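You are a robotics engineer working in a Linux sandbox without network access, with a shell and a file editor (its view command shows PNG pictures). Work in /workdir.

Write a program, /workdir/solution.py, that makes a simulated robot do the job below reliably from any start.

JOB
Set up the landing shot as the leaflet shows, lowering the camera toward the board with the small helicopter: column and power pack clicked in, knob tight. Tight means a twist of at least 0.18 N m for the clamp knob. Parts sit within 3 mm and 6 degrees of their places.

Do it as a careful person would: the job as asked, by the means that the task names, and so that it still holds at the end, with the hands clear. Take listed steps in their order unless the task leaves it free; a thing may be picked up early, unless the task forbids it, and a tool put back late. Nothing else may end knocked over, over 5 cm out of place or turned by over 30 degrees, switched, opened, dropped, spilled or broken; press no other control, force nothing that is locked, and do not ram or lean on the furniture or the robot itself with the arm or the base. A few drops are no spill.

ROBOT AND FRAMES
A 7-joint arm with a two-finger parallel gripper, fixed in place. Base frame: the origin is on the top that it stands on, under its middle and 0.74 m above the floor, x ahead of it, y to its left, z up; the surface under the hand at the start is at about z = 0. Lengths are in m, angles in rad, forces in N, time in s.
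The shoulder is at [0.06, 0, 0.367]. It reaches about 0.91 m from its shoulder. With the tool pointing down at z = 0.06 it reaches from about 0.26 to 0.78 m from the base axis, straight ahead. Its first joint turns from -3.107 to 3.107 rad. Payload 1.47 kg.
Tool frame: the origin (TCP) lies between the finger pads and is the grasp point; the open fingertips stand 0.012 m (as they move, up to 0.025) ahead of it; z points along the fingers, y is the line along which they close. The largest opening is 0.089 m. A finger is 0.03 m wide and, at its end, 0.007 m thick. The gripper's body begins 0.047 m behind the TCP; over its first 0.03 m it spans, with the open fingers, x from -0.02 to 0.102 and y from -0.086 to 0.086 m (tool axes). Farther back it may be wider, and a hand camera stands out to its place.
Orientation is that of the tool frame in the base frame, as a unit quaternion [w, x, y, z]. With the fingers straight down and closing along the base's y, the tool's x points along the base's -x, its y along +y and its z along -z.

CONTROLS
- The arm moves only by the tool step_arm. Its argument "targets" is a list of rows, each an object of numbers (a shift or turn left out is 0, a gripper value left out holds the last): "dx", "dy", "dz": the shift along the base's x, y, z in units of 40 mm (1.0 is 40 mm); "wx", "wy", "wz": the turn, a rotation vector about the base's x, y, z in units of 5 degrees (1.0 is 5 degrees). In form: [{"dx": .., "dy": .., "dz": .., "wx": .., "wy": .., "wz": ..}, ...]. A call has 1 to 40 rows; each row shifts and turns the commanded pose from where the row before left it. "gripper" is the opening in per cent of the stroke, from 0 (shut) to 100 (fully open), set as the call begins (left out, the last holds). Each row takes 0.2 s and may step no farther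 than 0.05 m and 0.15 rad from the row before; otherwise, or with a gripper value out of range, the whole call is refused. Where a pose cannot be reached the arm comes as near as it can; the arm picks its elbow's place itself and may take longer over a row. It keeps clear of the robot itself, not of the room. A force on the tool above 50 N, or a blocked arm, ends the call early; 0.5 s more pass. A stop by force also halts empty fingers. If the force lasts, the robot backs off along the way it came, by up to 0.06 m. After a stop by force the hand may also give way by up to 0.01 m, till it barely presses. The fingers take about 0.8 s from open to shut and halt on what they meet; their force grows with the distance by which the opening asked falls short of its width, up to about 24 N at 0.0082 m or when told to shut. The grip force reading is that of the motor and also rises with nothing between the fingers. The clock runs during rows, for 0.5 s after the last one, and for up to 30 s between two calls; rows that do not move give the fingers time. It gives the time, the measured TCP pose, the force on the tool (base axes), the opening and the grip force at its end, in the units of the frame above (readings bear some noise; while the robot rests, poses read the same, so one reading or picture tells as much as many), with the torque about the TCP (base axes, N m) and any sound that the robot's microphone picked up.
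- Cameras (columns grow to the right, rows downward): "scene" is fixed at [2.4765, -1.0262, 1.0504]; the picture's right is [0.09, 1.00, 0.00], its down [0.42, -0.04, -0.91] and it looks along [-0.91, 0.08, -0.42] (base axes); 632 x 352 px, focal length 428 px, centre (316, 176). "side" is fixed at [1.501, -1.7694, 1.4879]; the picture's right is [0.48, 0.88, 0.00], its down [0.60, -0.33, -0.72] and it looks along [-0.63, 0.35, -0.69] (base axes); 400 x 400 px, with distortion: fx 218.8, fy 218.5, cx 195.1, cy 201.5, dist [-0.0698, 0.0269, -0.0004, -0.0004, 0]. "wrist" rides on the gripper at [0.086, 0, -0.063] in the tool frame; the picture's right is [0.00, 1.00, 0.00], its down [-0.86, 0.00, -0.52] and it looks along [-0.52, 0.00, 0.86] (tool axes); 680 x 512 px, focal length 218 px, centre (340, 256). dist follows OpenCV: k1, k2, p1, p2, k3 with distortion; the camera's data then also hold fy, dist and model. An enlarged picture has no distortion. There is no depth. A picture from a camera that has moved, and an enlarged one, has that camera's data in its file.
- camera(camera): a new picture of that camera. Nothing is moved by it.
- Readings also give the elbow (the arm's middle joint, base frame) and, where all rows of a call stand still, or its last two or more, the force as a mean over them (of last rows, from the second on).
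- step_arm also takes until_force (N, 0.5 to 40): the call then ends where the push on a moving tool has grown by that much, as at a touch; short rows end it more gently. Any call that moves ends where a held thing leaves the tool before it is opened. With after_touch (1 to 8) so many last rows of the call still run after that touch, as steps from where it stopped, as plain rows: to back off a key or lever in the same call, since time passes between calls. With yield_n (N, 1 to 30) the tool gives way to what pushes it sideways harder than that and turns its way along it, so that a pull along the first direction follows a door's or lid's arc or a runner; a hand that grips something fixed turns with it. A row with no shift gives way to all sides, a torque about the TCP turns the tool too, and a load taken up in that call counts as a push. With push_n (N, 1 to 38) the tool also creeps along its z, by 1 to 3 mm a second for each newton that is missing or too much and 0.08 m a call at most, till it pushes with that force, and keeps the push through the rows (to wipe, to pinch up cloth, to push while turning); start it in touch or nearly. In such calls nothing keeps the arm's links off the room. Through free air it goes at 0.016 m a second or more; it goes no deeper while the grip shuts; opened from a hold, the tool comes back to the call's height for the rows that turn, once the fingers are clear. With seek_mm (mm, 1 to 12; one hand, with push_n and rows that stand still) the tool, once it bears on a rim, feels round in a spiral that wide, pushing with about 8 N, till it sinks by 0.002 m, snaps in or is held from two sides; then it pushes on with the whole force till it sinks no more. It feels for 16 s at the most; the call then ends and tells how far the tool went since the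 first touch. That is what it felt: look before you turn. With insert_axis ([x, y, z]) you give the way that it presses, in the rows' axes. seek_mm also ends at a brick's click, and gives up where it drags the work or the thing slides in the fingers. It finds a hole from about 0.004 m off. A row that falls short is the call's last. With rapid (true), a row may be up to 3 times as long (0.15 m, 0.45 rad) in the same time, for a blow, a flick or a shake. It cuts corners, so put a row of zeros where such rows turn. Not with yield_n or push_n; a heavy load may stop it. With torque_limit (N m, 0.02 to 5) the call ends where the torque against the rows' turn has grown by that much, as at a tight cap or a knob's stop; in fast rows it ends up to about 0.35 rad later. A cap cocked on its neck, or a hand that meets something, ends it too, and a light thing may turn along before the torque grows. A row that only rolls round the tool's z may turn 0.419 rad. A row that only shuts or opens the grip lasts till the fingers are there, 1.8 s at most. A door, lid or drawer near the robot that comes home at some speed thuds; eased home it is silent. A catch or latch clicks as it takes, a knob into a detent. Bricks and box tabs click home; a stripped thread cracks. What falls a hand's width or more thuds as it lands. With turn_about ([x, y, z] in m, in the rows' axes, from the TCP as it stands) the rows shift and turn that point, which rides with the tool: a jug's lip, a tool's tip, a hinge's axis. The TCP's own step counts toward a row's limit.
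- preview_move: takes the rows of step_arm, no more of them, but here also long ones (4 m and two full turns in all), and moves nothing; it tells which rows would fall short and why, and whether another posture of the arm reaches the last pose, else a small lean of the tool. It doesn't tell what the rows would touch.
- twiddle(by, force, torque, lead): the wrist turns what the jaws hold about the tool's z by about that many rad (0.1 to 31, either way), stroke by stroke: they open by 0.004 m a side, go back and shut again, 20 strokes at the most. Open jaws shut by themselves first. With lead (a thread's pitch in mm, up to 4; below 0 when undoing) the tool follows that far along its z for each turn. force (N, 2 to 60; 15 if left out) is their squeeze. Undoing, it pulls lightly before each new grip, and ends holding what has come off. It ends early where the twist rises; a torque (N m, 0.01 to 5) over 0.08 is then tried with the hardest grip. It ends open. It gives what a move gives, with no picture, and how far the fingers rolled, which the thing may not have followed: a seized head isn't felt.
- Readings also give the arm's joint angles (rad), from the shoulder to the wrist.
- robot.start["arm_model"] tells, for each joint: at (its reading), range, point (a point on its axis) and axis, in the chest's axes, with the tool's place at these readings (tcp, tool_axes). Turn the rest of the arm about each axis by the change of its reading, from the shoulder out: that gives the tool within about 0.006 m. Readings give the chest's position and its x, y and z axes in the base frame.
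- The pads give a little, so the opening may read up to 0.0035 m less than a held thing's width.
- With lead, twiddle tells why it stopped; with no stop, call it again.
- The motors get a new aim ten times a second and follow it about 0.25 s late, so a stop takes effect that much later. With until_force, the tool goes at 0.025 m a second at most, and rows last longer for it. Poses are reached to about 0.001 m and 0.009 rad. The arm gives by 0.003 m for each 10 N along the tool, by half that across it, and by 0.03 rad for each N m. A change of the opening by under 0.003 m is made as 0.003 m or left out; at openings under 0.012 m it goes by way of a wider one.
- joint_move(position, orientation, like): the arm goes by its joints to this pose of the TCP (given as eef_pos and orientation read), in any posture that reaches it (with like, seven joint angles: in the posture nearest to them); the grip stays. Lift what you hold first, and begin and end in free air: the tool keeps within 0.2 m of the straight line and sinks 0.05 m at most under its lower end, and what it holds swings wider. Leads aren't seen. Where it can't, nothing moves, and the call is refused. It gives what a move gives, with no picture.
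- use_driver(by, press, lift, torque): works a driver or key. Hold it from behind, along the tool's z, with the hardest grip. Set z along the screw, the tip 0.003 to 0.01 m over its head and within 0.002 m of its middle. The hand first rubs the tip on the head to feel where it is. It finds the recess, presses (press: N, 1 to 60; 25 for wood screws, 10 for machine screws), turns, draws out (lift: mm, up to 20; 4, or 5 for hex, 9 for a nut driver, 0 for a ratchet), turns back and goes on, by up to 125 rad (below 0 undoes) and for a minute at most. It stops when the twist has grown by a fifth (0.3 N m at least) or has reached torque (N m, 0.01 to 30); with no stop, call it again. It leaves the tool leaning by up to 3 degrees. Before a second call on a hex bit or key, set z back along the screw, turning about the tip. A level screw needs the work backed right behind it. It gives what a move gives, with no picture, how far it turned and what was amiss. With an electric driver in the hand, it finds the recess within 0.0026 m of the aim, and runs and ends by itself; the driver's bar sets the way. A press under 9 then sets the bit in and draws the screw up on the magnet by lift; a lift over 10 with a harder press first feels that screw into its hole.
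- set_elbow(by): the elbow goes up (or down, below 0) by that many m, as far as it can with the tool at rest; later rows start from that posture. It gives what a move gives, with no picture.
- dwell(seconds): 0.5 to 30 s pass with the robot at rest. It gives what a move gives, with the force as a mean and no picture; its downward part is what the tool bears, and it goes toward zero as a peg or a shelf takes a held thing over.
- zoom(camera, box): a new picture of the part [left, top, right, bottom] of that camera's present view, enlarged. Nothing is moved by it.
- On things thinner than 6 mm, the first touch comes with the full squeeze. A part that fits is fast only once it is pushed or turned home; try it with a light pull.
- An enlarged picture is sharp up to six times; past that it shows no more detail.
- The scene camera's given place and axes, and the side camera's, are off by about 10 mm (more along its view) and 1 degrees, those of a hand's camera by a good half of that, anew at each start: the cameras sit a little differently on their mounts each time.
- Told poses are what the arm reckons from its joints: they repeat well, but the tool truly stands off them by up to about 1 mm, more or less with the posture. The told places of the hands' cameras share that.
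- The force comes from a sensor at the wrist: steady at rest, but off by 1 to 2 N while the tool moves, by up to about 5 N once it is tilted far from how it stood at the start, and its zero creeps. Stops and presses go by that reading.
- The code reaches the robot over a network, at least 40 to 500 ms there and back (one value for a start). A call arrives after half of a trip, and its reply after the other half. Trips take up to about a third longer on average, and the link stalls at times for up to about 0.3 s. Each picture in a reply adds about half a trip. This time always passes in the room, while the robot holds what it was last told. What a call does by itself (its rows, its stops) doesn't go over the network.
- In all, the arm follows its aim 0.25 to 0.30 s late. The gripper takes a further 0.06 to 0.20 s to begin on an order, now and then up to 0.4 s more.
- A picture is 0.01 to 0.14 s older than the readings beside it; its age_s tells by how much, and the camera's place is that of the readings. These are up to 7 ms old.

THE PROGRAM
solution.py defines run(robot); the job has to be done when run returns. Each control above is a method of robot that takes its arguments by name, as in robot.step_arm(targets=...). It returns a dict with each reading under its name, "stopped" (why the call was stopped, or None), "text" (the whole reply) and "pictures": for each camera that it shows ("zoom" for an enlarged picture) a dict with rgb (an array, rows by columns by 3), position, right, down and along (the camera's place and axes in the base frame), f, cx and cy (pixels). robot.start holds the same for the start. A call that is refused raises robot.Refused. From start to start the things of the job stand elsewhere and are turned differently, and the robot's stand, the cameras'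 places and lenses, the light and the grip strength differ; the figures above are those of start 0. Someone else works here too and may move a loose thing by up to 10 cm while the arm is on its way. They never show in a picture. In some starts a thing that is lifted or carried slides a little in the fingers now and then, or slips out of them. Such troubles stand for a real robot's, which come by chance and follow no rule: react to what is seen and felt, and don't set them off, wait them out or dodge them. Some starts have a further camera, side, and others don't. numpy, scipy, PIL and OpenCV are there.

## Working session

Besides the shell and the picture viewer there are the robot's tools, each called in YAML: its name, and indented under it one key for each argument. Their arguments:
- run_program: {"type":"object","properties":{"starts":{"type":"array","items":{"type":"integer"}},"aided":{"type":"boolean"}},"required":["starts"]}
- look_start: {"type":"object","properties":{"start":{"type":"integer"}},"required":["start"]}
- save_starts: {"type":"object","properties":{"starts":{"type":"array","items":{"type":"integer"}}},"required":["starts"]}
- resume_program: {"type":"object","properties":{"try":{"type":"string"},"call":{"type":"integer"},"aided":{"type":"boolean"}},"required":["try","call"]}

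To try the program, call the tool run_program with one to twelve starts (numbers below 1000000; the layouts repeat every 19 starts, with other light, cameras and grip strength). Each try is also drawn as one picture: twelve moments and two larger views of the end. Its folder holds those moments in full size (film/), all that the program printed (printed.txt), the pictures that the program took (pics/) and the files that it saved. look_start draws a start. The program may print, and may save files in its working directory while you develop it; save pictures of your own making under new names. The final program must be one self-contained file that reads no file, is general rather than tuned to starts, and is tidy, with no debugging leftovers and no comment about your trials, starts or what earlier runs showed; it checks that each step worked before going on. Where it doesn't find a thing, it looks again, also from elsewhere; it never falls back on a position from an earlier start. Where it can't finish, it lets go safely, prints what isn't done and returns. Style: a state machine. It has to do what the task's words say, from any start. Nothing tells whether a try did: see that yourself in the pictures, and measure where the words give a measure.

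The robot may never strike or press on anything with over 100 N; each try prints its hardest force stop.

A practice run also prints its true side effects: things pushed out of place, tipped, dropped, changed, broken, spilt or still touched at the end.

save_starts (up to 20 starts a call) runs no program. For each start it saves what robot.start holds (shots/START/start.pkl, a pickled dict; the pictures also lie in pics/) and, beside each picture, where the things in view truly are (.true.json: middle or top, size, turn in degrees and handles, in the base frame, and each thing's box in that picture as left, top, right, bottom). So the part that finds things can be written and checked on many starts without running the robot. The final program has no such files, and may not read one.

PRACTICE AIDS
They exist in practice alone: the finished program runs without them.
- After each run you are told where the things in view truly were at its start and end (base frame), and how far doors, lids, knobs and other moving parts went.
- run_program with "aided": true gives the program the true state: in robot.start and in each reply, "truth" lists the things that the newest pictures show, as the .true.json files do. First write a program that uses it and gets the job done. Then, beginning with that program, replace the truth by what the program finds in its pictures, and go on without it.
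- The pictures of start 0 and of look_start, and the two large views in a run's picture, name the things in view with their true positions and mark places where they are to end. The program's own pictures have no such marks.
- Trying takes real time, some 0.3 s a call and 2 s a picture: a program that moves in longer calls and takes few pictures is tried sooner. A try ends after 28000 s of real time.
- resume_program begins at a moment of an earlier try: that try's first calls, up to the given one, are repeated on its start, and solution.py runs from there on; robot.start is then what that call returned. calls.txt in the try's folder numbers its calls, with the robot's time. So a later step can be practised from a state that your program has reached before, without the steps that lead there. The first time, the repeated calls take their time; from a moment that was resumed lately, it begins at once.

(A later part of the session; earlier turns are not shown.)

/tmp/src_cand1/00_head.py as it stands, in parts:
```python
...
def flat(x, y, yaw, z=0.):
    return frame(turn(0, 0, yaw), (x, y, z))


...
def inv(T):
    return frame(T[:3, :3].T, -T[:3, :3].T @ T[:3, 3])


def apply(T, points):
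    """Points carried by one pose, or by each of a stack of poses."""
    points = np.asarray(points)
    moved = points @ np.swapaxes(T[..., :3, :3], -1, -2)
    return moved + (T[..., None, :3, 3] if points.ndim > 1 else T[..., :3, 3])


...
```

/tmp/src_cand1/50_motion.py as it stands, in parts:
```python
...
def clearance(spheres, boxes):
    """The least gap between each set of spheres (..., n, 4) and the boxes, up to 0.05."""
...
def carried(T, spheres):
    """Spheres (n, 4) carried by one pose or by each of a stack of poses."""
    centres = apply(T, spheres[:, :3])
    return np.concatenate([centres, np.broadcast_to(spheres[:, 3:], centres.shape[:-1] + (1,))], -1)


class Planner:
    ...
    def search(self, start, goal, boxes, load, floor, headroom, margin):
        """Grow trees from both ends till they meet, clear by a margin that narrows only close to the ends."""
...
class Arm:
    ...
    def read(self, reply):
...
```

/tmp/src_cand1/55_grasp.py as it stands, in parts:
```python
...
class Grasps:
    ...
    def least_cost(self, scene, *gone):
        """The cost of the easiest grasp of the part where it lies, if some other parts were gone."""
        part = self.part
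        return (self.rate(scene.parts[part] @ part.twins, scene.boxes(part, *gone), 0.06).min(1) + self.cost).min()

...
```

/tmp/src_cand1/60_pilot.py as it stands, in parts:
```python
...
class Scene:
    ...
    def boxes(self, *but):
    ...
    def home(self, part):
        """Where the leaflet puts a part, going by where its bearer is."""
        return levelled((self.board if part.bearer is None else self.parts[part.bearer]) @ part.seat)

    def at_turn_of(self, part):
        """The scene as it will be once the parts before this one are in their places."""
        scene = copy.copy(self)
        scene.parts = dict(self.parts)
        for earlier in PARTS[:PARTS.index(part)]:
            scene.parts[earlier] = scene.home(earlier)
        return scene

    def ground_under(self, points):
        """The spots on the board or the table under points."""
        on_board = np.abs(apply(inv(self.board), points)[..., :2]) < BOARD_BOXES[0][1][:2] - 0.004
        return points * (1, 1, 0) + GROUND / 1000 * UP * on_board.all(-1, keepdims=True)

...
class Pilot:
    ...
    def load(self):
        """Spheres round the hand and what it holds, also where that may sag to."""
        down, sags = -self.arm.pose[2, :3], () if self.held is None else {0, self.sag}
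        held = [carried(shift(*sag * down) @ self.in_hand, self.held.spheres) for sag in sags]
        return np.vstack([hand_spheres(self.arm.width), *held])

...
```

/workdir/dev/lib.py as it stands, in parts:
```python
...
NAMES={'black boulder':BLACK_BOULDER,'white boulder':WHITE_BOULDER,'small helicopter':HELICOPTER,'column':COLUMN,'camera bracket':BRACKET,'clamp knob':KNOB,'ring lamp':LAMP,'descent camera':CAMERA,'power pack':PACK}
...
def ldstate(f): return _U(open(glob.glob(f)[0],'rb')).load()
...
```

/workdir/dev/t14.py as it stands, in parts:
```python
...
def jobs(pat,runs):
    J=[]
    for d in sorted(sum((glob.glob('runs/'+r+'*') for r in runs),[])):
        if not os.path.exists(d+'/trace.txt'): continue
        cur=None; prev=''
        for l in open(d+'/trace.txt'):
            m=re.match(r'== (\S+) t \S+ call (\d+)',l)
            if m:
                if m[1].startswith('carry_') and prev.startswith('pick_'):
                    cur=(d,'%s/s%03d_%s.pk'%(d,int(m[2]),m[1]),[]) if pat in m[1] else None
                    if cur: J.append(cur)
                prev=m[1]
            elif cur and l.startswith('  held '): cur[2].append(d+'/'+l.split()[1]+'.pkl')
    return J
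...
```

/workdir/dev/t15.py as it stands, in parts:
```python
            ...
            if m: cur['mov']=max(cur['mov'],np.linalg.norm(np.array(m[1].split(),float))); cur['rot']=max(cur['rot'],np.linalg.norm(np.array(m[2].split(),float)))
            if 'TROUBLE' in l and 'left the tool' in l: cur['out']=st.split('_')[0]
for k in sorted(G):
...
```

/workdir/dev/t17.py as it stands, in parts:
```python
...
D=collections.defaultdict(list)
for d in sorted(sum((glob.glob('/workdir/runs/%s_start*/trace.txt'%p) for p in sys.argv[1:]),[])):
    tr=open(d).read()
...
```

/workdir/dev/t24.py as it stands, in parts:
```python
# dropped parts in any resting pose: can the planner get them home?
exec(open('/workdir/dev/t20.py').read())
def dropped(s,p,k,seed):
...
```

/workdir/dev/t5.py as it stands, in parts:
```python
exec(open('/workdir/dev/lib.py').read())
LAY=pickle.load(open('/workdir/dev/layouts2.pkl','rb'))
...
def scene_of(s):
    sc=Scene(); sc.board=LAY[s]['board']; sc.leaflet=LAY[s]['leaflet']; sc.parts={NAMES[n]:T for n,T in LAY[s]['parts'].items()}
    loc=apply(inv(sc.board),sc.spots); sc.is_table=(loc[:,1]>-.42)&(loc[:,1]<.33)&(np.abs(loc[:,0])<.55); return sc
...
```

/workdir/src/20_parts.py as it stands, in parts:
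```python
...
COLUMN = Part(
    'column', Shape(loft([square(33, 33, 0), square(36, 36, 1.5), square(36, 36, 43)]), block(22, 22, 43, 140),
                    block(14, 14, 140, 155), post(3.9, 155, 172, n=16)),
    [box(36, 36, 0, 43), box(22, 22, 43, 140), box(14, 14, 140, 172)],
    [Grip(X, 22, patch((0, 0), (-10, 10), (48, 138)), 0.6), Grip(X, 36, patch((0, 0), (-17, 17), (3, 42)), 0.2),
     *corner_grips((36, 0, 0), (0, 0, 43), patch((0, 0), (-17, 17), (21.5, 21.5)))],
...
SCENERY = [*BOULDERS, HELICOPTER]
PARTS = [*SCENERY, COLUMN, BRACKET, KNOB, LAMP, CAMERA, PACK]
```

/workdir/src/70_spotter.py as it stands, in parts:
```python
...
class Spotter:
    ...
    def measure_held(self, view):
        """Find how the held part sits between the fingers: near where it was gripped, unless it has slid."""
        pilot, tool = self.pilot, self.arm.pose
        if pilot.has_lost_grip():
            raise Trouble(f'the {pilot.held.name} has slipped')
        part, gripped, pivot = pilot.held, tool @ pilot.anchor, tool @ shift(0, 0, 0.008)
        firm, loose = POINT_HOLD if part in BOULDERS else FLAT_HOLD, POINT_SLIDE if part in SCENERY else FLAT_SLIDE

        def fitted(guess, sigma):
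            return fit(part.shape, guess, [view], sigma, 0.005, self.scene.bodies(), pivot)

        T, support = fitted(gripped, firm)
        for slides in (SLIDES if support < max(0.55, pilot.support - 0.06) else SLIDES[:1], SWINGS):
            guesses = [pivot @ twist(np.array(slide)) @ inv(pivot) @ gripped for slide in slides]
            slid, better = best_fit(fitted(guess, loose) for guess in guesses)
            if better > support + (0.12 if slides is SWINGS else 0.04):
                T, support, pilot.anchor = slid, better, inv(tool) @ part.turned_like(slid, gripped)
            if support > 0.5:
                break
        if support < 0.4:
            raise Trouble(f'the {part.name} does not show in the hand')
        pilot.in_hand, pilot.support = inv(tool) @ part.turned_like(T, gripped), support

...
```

View /workdir/pics/m.png

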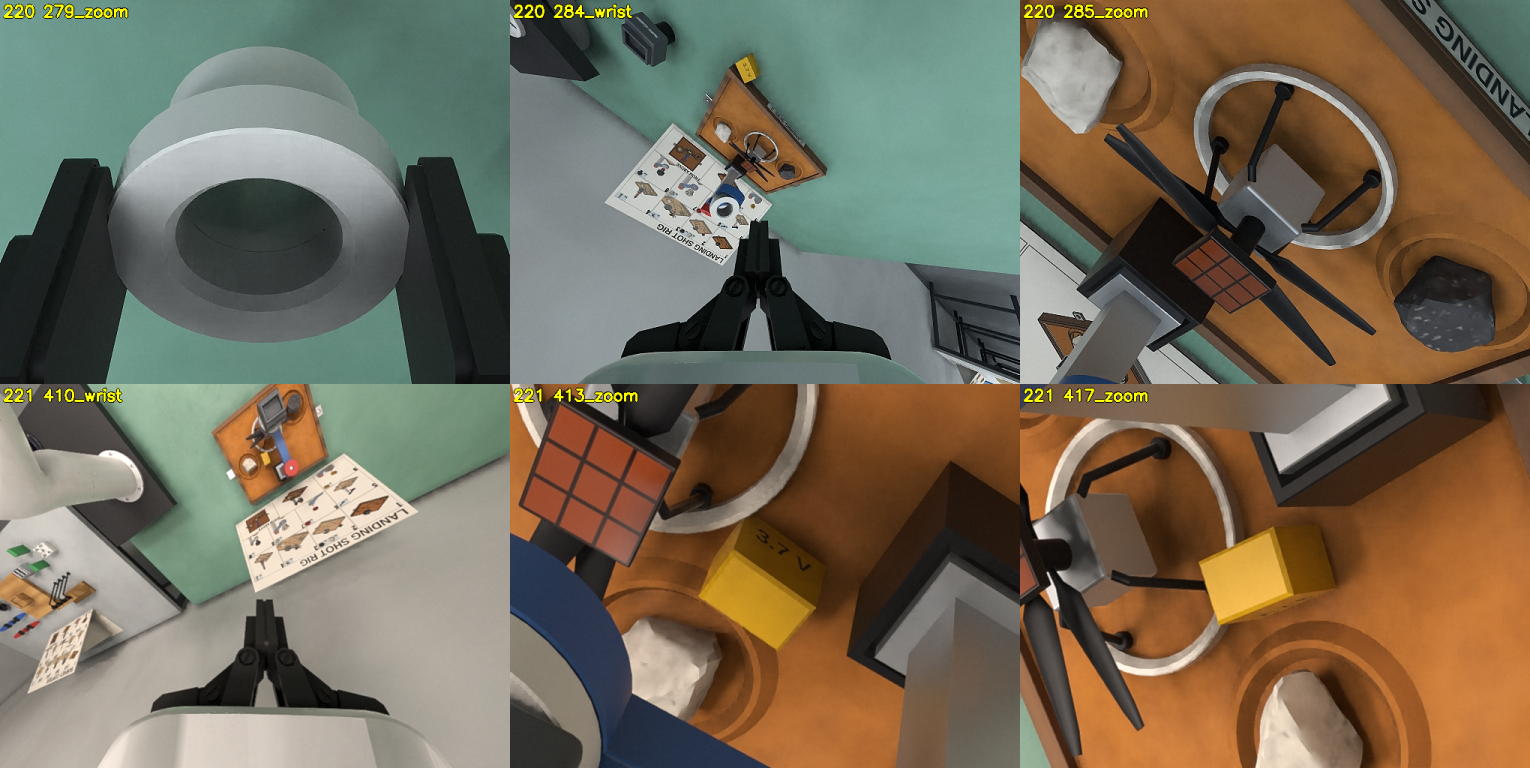

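```bash
cd /workdir && cat > dev/t26.py <<'E'
exec(open('/workdir/dev/lib.py').read())
import re
rows=[]; nruns=0
for d in sorted(glob.glob('runs/0[3-5]*_start*')):
    f=d+'/trace.txt'
    if not os.path.exists(f): continue
    L=open(f).read().split('\n')
    if not L[0].startswith('== find_board'): continue
    nruns+=1; st=''
    for i,l in enumerate(L):
        if l.startswith('=='): st=l.split()[1]; call=int(l.split()[5])
        if 'TROUBLE' in l and ('left the tool' in l or 'slipped' in l or 'show in the hand' in l):
            name=st.split('_')[-1]; part=next(p for p in PARTS if p.name.replace(' ','-')==name)
            nxt=next((m for m in L[i:] if m.startswith('== approach_'+name)),None)
            pos=None
            vs=sorted(glob.glob(d+'/v*.pkl'))
            vn=next((re.search(r'v\d+',m).group() for m in L[i+1:] if re.search(r' v\d+_',m) and part.name in m),None)
            try:
                S=ldstate(d+'/s%03d_%s.pk'%(call,st)); B=S['scene']['board']
                if vn:
                    p=pickle.load(open(glob.glob(d+'/'+vn+'_*.pkl')[0],'rb')); t=next(t for t in p['truth'] if NAMES[t['name']] is part); pos=(np.round(1000*apply(inv(B),np.array(t['centre']))).astype(int).tolist(),t['tilt'])
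            except Exception as e: pos=repr(e)[:30]
            rows.append((st.split('_')[0],name,d[5:],pos))
print(nruns,len(rows),collections.Counter(r[0] for r in rows))
for r in sorted(rows,key=lambda r:(r[0],r[1])):
    p=r[3]
    if not isinstance(p,tuple) or (abs(p[0][0])<160 and abs(p[0][1])<200): print(*r)
E
python dev/t26.py
```

```text
112 54 Counter({'pick': 32, 'carry': 16, 'set': 3, 'recover': 3})
carry bracket 041_start144 ([147, -52, 30], 162)
carry column 032_start104 ([8, -194, 15], 94)
carry column 040_start144 ([-137, -152, 15], 94)
carry column 048_start177 ([-24, -174, 15], 94)
carry power-pack 050_start192 ([-119, -106, 36], 180)
carry white-boulder 030_start14 ([45, 35, 32], 125)
pick camera 048_start173 ([-16, -122, 39], 30)
pick column 032_start102 ([-143, 132, 15], 94)
pick column 048_start177 ([-18, -180, 15], 94)
pick column 048_start179 ([-110, -178, 15], 94)
pick power-pack 036_start109 ([-94, -194, 15], 90)
pick white-boulder 035_start114 ([91, 7, 33], 0)
pick white-boulder 040_start142 ([87, 14, 33], 0)
recover helicopter 042_start148 ([43, -70, 53], 0)
recover helicopter 042_start148 ([-35, -59, 41], 104)
recover white-boulder 040_start142 ([87, 12, 33], 0)
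```

```bash
cd /workdir && cat > dev/t27.py <<'E'
# parts dropped on the board near their homes
exec(open('/workdir/dev/t20.py').read())
def near_home(s,p,seed):
    rng=np.random.default_rng([s,PARTS.index(p),seed]); sc=scene_of(s).at_turn_of(p); home=apply(sc.home(p),p.shape.middle)*(1,1,0); k=rng.integers(min(len(p.stances),4))
    if p is COLUMN: k=1
    for _ in range(5000):
        to=home+np.r_[rng.normal(size=2)*.05,0]; g=sc.ground_under(to)
        U=flat(*to[:2],rng.uniform(0,7),g[2]+.0015*(g[2]>0))@p.stances[k]; sp=carried(U,p.spheres-(0,0,0,.002))
        if g[2]>0 and clearance(sp,[b for b in sc.boxes(p) if not(b[1][0]==.14 and b[1][1]==.115 or b[1][0]==.163)])>.001:
            sc.parts[p]=U; return sc,k
if sys.argv[0].endswith('t27.py'):
  for p in [PARTS[int(a)] for a in sys.argv[1].split(',')]:
    t=time.time(); out=[]
    for s in range(19):
        sc,k=near_home(s,p,int(sys.argv[2])); G=GR[p]; m=np.round(1000*apply(inv(sc.board)@sc.parts[p],p.shape.middle)[:2]).astype(int).tolist()
        if np.isfinite(G.least_cost(sc)): out.append('.'); continue
        one=[S for S in SCENERY if np.isfinite(G.least_cost(sc,S))]
        out.append('\n  %d st%d %s: '%(s,k,m)+(' '.join('%s(%.1f)'%(S.name[:3],GR[S].least_cost(sc)) for S in one) if one else 'all' if np.isfinite(G.least_cost(sc,*SCENERY)) else 'NONE')+' ')
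    print(p.name,''.join(out),'[%d s]'%(time.time()-t),flush=True)
E
(OMP_NUM_THREADS=1 timeout 500 python dev/t27.py 3,4,5 0 > /tmp/a.txt 2>&1 &) ; OMP_NUM_THREADS=1 timeout 500 python dev/t27.py 6,7,8 0 > /tmp/b.txt 2>&1; sleep 5; cat /tmp/a.txt /tmp/b.txt
```

```text
column ....
  4 st1 [-48, 12]: bla(0.7) hel(0.4) ....
  9 st1 [-37, 16]: whi(1.6) hel(0.4) ......... [11 s]
bracket ............
  12 st0 [59, -16]: whi(1.5) hel(0.4) ...... [7 s]
lamp ......
  6 st2 [-77, 7]: bla(1.1) hel(3.0) .........
  16 st1 [2, 20]: NONE .
  18 st0 [34, 23]: hel(3.0)  [35 s]
camera ................... [6 s]
power pack 
  0 st1 [-46, -42]: all .
  2 st2 [-50, -60]: bla(1.1) hel(3.3) .......
  10 st3 [-44, -18]: all 
  11 st0 [50, -40]: hel(3.2) ...
  15 st1 [-53, -14]: hel(3.3) 
  16 st0 [78, -31]: whi(1.6) hel(3.3) 
  17 st2 [25, 24]: NONE . [18 s]
```

```bash
cd /workdir; ls; ls dev; wc -l src/*; cat dev/build.sh dev/mk.sh dev/sub.py
```

```text
dev
pics
runs
shots
solution.py
src
start0
ba.py
ba2.py
base.py
boardpar.pkl
boardpar2.pkl
boulders0.pkl
boulders1.pkl
build.sh
carve.py
clip.py
clipped.pkl
dense_black.pkl
dense_white.pkl
devfit.py
devutil.py
e1.py
e2.py
e3.py
e4.py
e5.py
f1.py
f2.py
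f3.py
f4.py
f5.py
final.py
final_candidate_1.py
final_candidate_2.py
keep.py
kin.py
layouts.pkl
layouts.py
layouts2.pkl
ld.py
leafcheck.py
lib.py
log.py
mk.sh
mont.py
pm.py
sim.py
sub.py
t1.py
t10.py
t11.py
t12.py
t13.py
t14.py
t15.py
t16.py
t17.py
t18.py
t19.py
t2.py
t20.py
t21.py
t22.py
t23.py
t24.py
t25.py
t26.py
t27.py
t3.py
t4.py
t5.py
t6.py
t7.py
t8.py
t9.py
tr.sh
vis.py
x_drop.py
x_drop2.py
x_fault.py
x_flip.py
x_script.py
x_skip.py
    82 src/00_head.py
   164 src/10_shapes.py
   206 src/20_parts.py
   182 src/30_vision.py
   158 src/40_detect.py
   314 src/50_motion.py
   210 src/55_grasp.py
   215 src/60_pilot.py
   127 src/70_spotter.py
   403 src/90_job.py
  2061 total
#!/bin/bash
cd /workdir; cat src/*.py "$@" > solution.py; python -m py_compile solution.py && wc -l solution.py; rm -rf __pycache__
#!/bin/bash
# mk.sh [stop-state|-] [state pickle] [extra.py]
cd /workdir; rm -f /tmp/opt.py; touch /tmp/opt.py
[ -n "$1" ] && [ "$1" != - ] && echo "DEV['stop']='$1'" >> /tmp/opt.py
[ -n "$2" ] && [ "$2" != - ] && python -c "
import base64,zlib,os,sys
f='$2'; print('DEV[\"resume\"]=(%r,%r)'%(os.path.basename(f)[:-3],base64.b64encode(zlib.compress(open(f,'rb').read())).decode()))" >> /tmp/opt.py
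dev/build.sh dev/log.py /tmp/opt.py $3
def sub(f,a,b,n=1):
    f='/workdir/src/'+f if not f.startswith('/') else f
    s=open(f).read(); assert s.count(a)==n,(f,a,s.count(a)); open(f,'w').write(s.replace(a,b))
```

```bash
cd /workdir; cat src/90_job.py
```

```text
# ----------------------------------------------------------------- the job
LOOKOUTS = [(0.25, -0.1), (0, -0.25), (-0.25, -0.1), (0, 0), (0.33, 0.1), (-0.33, 0.1), (0.3, -0.3), (-0.3, -0.3)]
SEARCH_HEIGHT = 0.18
HOVER = 0.008
SEATED = 0.003
PROUD = {COLUMN: 0.001, KNOB: 0.007, PACK: 0.0035}  # how high these rest till they are made fast
KNOB_TORQUE = 0.26
PUSHES = (8, 11, 14, 17, 20, 23, 26, 29, 32, 36)
SHIFT_TOLERANCE, TURN_TOLERANCE = 0.003, np.radians(6)
MOST_ATTEMPTS, MOST_TRIES, MOST_TROUBLES = 3, 12, 30


class Job:
    """The state machine: each state does one step, checks it and gives the next state."""

    def __init__(self, robot):
        self.scene = Scene()
        self.pilot = Pilot(robot, self.scene)
        self.arm, self.spotter = self.pilot.arm, Spotter(self.pilot)
        self.grasps = {part: Grasps(part, self.pilot.planner) for part in PARTS}
        self.tries, self.attempts, self.troubles, self.clicks = collections.Counter(), 0, 0, 0
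        self.part = self.grasp = self.width = self.stage = self.goal = None

    def run(self, state):
        while state is not None:
            try:
                state = state()
            except Exception as trouble:
                print(f'{state.__name__}: {trouble}')
                self.troubles += 1
                state = (None if state == self.give_up else
                         self.recover if self.troubles < MOST_TROUBLES else self.give_up)
        missing = [part.name for part in PARTS if part not in self.scene.done]
        print('Not done: ' + ', '.join(missing) if missing else 'The landing shot is set up.')

    # Getting to know the table
    def find_board(self):
        arm, tried = self.arm, []
        view = arm.look()
        for way in (0, 0.8, -0.8, 1.6, -1.6, 0.4, -0.4, None):
            spot, self.scene.board = find_board(view)
            if self.scene.board is not None:
                self.scene.floor = SEARCH_HEIGHT
                return self.calibrate
            if way is not None:
                self.pilot.face(apply(flat(0, 0, way), (0.48, 0, 0)) if spot is None else spot, 0.45, 0.3, tried[-2:])
                tried.append(arm.pose)
                view = arm.look()
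        raise Trouble('the board does not show')

    def calibrate(self):
        arm, scene, tried, views, seen = self.arm, self.scene, [], [], []
        for _ in range(10):
            self.pilot.face(scene.board[:3, 3], 0.3, 0.45, tried[-4:])
            tried.append(arm.pose)
            view = arm.look(apply(scene.board, BOARD.v), 0.03)
            T = place_board(view, scene.board[:3, 3] * (1, 1, 0))
            if T is not None:
                views.append(view)
                seen.append(fit(BOARD, T, [view], np.array([0.02] * 3 + [0.03] * 3), 0.003)[0])
            if len(views) >= 5:
                mount, board, miss = calibrate(views[-5:], seen[-5:], scene.board)
                if miss < 0.0015:
                    arm.mount, scene.board = mount, board
                    return self.find_leaflet
        raise Trouble('the views of the board disagree')

    def find_leaflet(self):
        """Find where the leaflet stands, so as to keep clear of it."""
        scene, tried, fits = self.scene, [], []
        for needed in (0.62, 0.62, 0.55, 0.45):
            self.pilot.face(apply(scene.board, (0, 0.2, 0.12)), 0.36, 0.8, tried[-1:])
            tried.append(self.arm.pose)
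            fits += fit_leaflet(self.arm.look(), scene.board)
            pose, support = best_fit(fits)
            if support > needed:
                scene.leaflet = pose
                return self.survey
        raise Trouble('the leaflet does not show')

    def survey(self):
        """Look over the table till every part is found, first where the lost ones were last."""
        scene, tried = self.scene, {}
        scene.floor = SEARCH_HEIGHT
        lost = [part for part in scene.missing() if part in scene.lost_at]
        places = [scene.lost_at[part] * (1, 1, 0) for part in lost]
        places += [apply(scene.board, (*lookout, 0)) for lookout in LOOKOUTS]
        for thorough, (k, place) in itertools.product((False, True), enumerate(places)):
            if scene.missing():
                try:
                    self.pilot.face(place, 0.42, 0.2 + 0.3 * thorough, tried.get(k, ()))
                except Trouble:
                    continue
                tried[k] = [self.arm.pose]
                self.spotter.scan(thorough)
                if k < len(lost) and lost[k] in scene.missing():
                    self.spotter.identify([lost[k]], scene.ground_under(place), thorough)
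                self.spotter.examine()
        part = self.next_part()
        if part in scene.missing():
            print(f'The {part.name} does not show.')
            self.tries[part] += 4
            return self.survey if self.tries[part] <= MOST_TRIES else self.give_up
        scene.floor = CARRY_HEIGHT
        return self.choose

    def next_part(self):
        return next((part for part in PARTS if part not in self.scene.done), None)

    # Fetching a part
    def choose(self):
        """Plan how to take the next part."""
        scene, self.grasp = self.scene, None
        self.spotter.examine()
        self.part = part = self.next_part()
        if part is None:
            return self.inspect
        if part not in scene.parts:
            return self.survey
        later = [other for other in PARTS[PARTS.index(part) + 1:] if other in set(scene.parts) - scene.done]
        if np.isinf(self.grasps[part].least_cost(scene)):
            self.part = part = next(filter(self.is_in_the_way, later), part)
        elif part not in SCENERY and not self.tries[part]:
            self.part = part = next(filter(self.is_hemmed_in, later), part)
        self.tries[part] += 1
        if self.tries[part] > MOST_TRIES:
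            return self.give_up
        may_be_upside_down = part is PACK and self.is_home(part, 1)
        self.grasp, twin, self.stage = self.grasps[part].plan(scene, may_be_upside_down or part is not self.next_part())
        scene.parts[part], self.width = scene.parts[part] @ twin, self.grasps[part].widths[self.grasp]
        return self.approach

    def is_hemmed_in(self, part):
        """Whether a later part should be moved now, as the rig would be in the way of getting it."""
        scene, cost = self.scene, self.grasps[part].least_cost
        return self.tries[part] < 4 and cost(scene.at_turn_of(part)) > cost(scene) + 1

    def is_in_the_way(self, part):
        """Whether a later part keeps the hand from the one that is due."""
        return np.isfinite(self.grasps[self.part].least_cost(self.scene, part))

    def grasp_pose(self):
        return self.scene.parts[self.part] @ self.grasps[self.part].poses[self.grasp]

    def has_moved(self, planned):
        """Look at the part again; tells whether it is gone, or too far from where the plan had it."""
        part, scene = self.part, self.scene
        if part in scene.parts:
            self.spotter.relocate(part, [self.arm.look(apply(scene.parts[part], part.shape.v), 0.02)])
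        if part not in scene.parts or part in scene.unsure:
            self.grasps[part].shunned += [planned] * (self.tries[part] > 2)
            return True
        tool = self.grasp_pose()
        return (norm(tool[:3, 3] - planned[:3, 3]) > 0.012 or norm(rotation_between(tool, planned)) > 0.2
                or hand_gaps(tool[None], self.width, LEAST_SLACK, scene.boxes(part))[0] < -0.001)

    def approach(self):
        """Go over the part and see that it and its neighbours are still there."""
        part, scene, tool = self.part, self.scene, self.grasp_pose()
        q, cost = self.grasps[part].postures(tool[None], scene.boxes(part), 0.06, near=self.arm.q)
        if np.isinf(cost[0]):
            raise Trouble(f'the {part.name} is out of reach')
        height = max(CARRY_HEIGHT, apply(scene.parts[part], part.shape.v)[:, 2].max() + 0.012)
        self.arm.set_opening(self.width + 0.022)
        self.pilot.travel(self.pilot.above(tool @ BACK_OFF, 0, height), q[0])
        self.spotter.scan()
        return self.choose if self.has_moved(tool) else self.pick

    def pick(self):
        """Slide in round the part, grip it and lift it, unless it only needs turning in its seat."""
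        arm, pilot, part, tool = self.arm, self.pilot, self.part, self.grasp_pose()
        arm.set_opening(widest_opening(tool, self.width, self.scene.boxes(part)))
        arm.go_to(tool @ BACK_OFF)
        if self.has_moved(tool):
            pilot.rise()
            return self.choose
        tool = self.grasp_pose()
        if not arm.can_move_to(tool):
            raise Trouble(f'the {part.name} is out of reach')
        arm.go_to(tool @ BACK_OFF)
        pilot.slide_to(tool)
        seated, self.attempts, self.clicks = part is CAMERA and self.is_home(part, np.inf), 0, arm.clicks
        pilot.take(part, self.width, np.isinf(self.grasps[part].aside[self.grasp]))
        if seated:
            self.goal = part.turned_like(self.scene.home(part), arm.pose @ pilot.in_hand)
            return self.true_up
        pilot.rise(0.03)
        return self.carry

    # Putting it in its place
    def carry(self):
        """Bring the part over its home, or over a place on the table where it can be taken anew."""
        pilot, part, scene = self.pilot, self.part, self.scene
        self.attempts += 1
        self.spotter.measure_held(self.look_at_held())
        hold = self.grasps[part].only(inv(pilot.in_hand), self.width)
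        for at_home, goals in self.destinations():
            rise = (part.depth if at_home else 0.03) + 0.03
            cost = hold.rate(goals, scene.boxes(), rise)[0]
            if not at_home:
                cost[clearance(carried(goals, part.spheres), scene.boxes()) < 0.008] = np.inf
            if np.isfinite(cost).any():
                goals = goals[cost < cost.min() + 0.3]
                q, cost = hold.postures(goals @ hold.poses[0], scene.boxes(), rise, -1, self.arm.q)
                if np.isfinite(cost).any():
                    self.goal = goals[cost.argmin()]
                    pilot.travel(pilot.above(self.goal @ hold.poses[0], rise), q[cost.argmin()])
                    return self.align if at_home else self.set_down
        raise Trouble(f'there is no place for the {part.name} as it is held')

    def destinations(self):
        """Sets of poses for the held part, the most wanted first, and whether they are its home."""
        part, scene = self.part, self.scene
        if self.stage is not None:
            yield False, self.stage[None]
        elif part is self.next_part() and self.attempts <= MOST_ATTEMPTS:
            yield True, scene.home(part) @ part.twins
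        spots = scene.free_spots(part, self.arm.pose[:3, 3] * (1, 1, 0))
        for gap, stance in itertools.product((0, 0.004, 0.008), part.stances if spots else ()):
            yield False, np.array([flat(*spot[:2], yaw, gap) @ stance @ twin for spot in spots
                                   for yaw in YAWS for twin in part.twins])

    def look_at_held(self, *more):
        return self.arm.look(np.vstack([apply(self.arm.pose @ self.pilot.in_hand, self.part.shape.v), *more]))

    def set_down(self):
        """Stand the part on the table."""
        pilot = self.pilot
        self.spotter.measure_held(self.look_at_held())
        tool = self.goal @ inv(pilot.in_hand)
        self.arm.go_to(shift(0, 0, 0.03) @ tool, until_force=10)
        if pilot.lower(tool[2, 3], 3) > 0.012:
            self.stage = None
            raise Trouble(f'something is under the {self.part.name}')
        pilot.release(shift(0, 0, -apply(self.goal, self.part.hull)[:, 2].min()) @ self.goal)
        self.scene.unsure.add(self.part)
        return self.choose

    def align(self):
        """Hover over the seat, and line the part up with it by pictures that show both."""
        arm, pilot, part = self.arm, self.pilot, self.part
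        for slack in (1, 1, 1.5, 2):
            view = self.look_at_held(apply(self.goal, circle(0.03, part.depth, n=8)))
            self.spotter.measure_held(view)
            seat = self.spotter.measure_seat(part, view, [(part.shape, arm.pose @ pilot.in_hand)])
            self.goal = self.goal if seat is None else part.turned_like(seat, self.goal)
            tool = self.goal @ inv(pilot.in_hand)
            if hand_gaps(tool[None], self.width, LEAST_SLACK, self.scene.boxes())[0] < -0.001:
                raise Trouble(f'the {part.name} has slid in the fingers')
            tool[2, 3] += part.depth + HOVER
            off = max(norm(tool[:3, 3] - arm.aim[:3, 3]) / 0.002, norm(rotation_between(tool, arm.aim)) / 0.03)
            arm.go_to(tool, 0.008, until_force=10)
            if off < slack:
                return self.seat
        raise Trouble(f'the {part.name} does not hold still')

    def seat(self):
        """Feel the part down into its seat, and round for the hole if it bears on the rim."""
        arm, pilot, part = self.arm, self.pilot, self.part
        level = (self.goal @ inv(pilot.in_hand))[2, 3] + PROUD.get(part, 0)
        left = pilot.lower(level, 3 if part in SCENERY else 5)
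        touched = left > -0.004
        if touched and not self.has_snapped() and (part is PACK or left > SEATED and part not in SCENERY):
            arm.step([{}] * 3, push_n=8, seek_mm=3, insert_axis=[0, 0, -1])
            left = arm.pose[2, 3] - level
        if not (self.has_snapped() or touched and left < SEATED + 0.002 * (part in SCENERY) and pilot.is_holding()):
            raise Trouble(f'the {part.name} does not find its seat')
        return {KNOB: self.tighten, CAMERA: self.true_up, PACK: self.true_up}.get(part, self.release)

    def has_snapped(self):
        """Whether the part has been heard to click in since it was taken."""
        return self.part in (COLUMN, PACK) and self.arm.clicks > self.clicks

    def true_up(self):
        """Turn the held part into line where it sits, as nothing keeps the camera from turning in the lamp."""
        T = self.arm.aim @ self.pilot.in_hand
        self.arm.go_to(T @ flat(0, 0, rotation_between(T, self.goal)[2]) @ inv(self.pilot.in_hand))
        return self.release

    def tighten(self):
        """Screw the knob down till it is tight."""
        arm = self.arm
        for _ in range(5):
            arm.read(arm.call('twiddle', by=20, force=15, torque=KNOB_TORQUE, lead=1.25))
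            if arm.stopped:
                break
        tight = 'rose to the torque' in str(arm.stopped)
        self.pilot.release(self.goal)
        if not tight:
            raise Trouble('the knob does not get tight')
        return self.check

    def release(self):
        self.pilot.release(self.goal)
        return self.press if self.part in (COLUMN, PACK) and not self.has_snapped() else self.check

    def press(self):
        """Press the part home with the shut fingertips till it snaps in."""
        arm, pilot, part, scene = self.arm, self.pilot, self.part, self.scene
        top = apply(self.goal, (0, 0, part.shape.v[:, 2].max() + fingertip(0)))
        tools = np.array([frame(self.goal[:3, :3] @ turn(0, 0, yaw) @ turn(0, np.pi, 0), top)
                          for yaw in np.arange(8) * np.pi / 4])
        q, cost = self.grasps[part].postures(tools, scene.boxes(), 0, near=arm.q)
        gap = clearance(carried(tools, hand_spheres(0)[PAD_SPHERES:]), scene.boxes(part))
        cost += np.where(gap > 0.004, 2 * np.maximum(0, 1 - gap / 0.03), np.inf)
        if np.isinf(cost.min()):
            raise Trouble(f'the top of the {part.name} is out of reach')
        tool = tools[cost.argmin()]
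        pilot.travel(tool @ BACK_OFF, q[cost.argmin()])
        arm.set_opening(0)
        arm.go_to(shift(0, 0, 0.012) @ tool)
        if -0.0025 < pilot.lower(tool[2, 3] + PROUD[part], 4) < 0.005:
            for force in PUSHES:
                if not self.has_snapped() and norm((arm.pose - tool)[:2, 3]) < 0.0055:
                    arm.step([{}] * 8, push_n=force)
        arm.go_to(tool @ BACK_OFF, 0.008)
        if not self.has_snapped():
            raise Trouble(f'the {part.name} did not snap in')
        return self.check

    # Checking
    def is_home(self, part, share):
        """Whether a part was seen at its home: within this share of the tolerances where it is free to stray."""
        scene = self.scene
        if part not in scene.parts or part.bearer not in (None, *scene.parts):
            return False
        home = scene.home(part)
        T = part.turned_like(scene.parts[part], home)
        shifted = norm(T[:3, 3] - home[:3, 3]) / SHIFT_TOLERANCE
        turned_off = norm(rotation_between(T, home)) / TURN_TOLERANCE
        if part in SCENERY:
            return max(shifted, turned_off) < share
        return (part in scene.fast or max(shifted, turned_off) < 1.5) and (part is not CAMERA or turned_off < share)

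    def check(self):
        """See that the part sits as it should, and well within the tolerances."""
        part, scene = self.part, self.scene
        parts = [BRACKET, KNOB] if part is KNOB else [part]
        if part in PROUD:
            scene.fast.update(PARTS[len(SCENERY):PARTS.index(part) + 1])
        self.spotter.measure_placed(parts, apply(self.goal, part.shape.middle), 0.2, 2)
        if self.is_home(part, 0.6 if self.tries[part] < 6 else 0.9):
            scene.done.add(part)
        return self.choose

    def inspect(self):
        """With the hand clear, see that nothing has been disturbed."""
        scene = self.scene
        self.spotter.measure_placed(PARTS, apply(scene.board, (0, -0.02, 0.1)), 0.32, 3)
        scene.done = {part for part in PARTS if self.is_home(part, 0.8 if self.tries[part] < 6 else 1)}
        return None if self.next_part() is None else self.choose

    # Trouble
    def recover(self):
        """Get clear of things, then go on with what the hand holds, or look again."""
        arm, pilot, scene, part = self.arm, self.pilot, self.scene, self.part
        arm.rest()
        if scene.board is None or arm.mount is CAMERA_IN_TOOL:
            return self.find_board
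        if scene.leaflet is None:
            return self.find_leaflet
        if pilot.held is not None and self.has_snapped():
            return self.release
        if pilot.is_holding():
            astray = pilot.has_lost_grip() or self.attempts > MOST_ATTEMPTS + 1
            pilot.sag = part.shape.radius if astray else pilot.sag
            pilot.lift_out()
            return self.unload if astray else self.carry
        if pilot.held is not None:
            scene.lost_at[part], pilot.held = apply(arm.pose @ pilot.in_hand, part.balance), None
        elif part in scene.parts and part not in scene.fast | scene.done:
            scene.unsure.add(part)
            if self.grasp is not None:
                self.grasps[part].shunned.append(self.grasp_pose())
        pilot.back_out()
        return self.survey

    def unload(self):
        """Take a part that has gone astray in the fingers to a free place, put it down and look for it anew."""
        arm, pilot, scene = self.arm, self.pilot, self.scene
        spots = scene.free_spots(self.part, arm.pose[:3, 3] * (1, 1, 0))
        tools = np.array([flat(*spot[:2], yaw) @ frame(arm.pose[:3, :3]) for spot in spots for yaw in YAWS])
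        high, low = over(tools, pilot.load()), over(tools, hand_spheres(arm.width), height=0.01)
        q, cost = pilot.planner.postures(np.stack([high, low], 1), scene.boxes(), arm.q)
        cost += 40 * (0.05 - clearance(carried(low, pilot.load() + (0, 0, 0, 0.01)), scene.boxes()))
        if np.isfinite(cost.min()):
            pilot.travel(high[cost.argmin()], q[cost.argmin()])
        pilot.let_down()
        scene.lose(self.part)
        return self.survey

    def give_up(self):
        """Let go of what the hand holds, and get clear."""
        if self.pilot.is_holding():
            self.pilot.let_down()
        self.pilot.back_out()


def run(robot):
    job = Job(robot)
    job.run(job.find_board)
```

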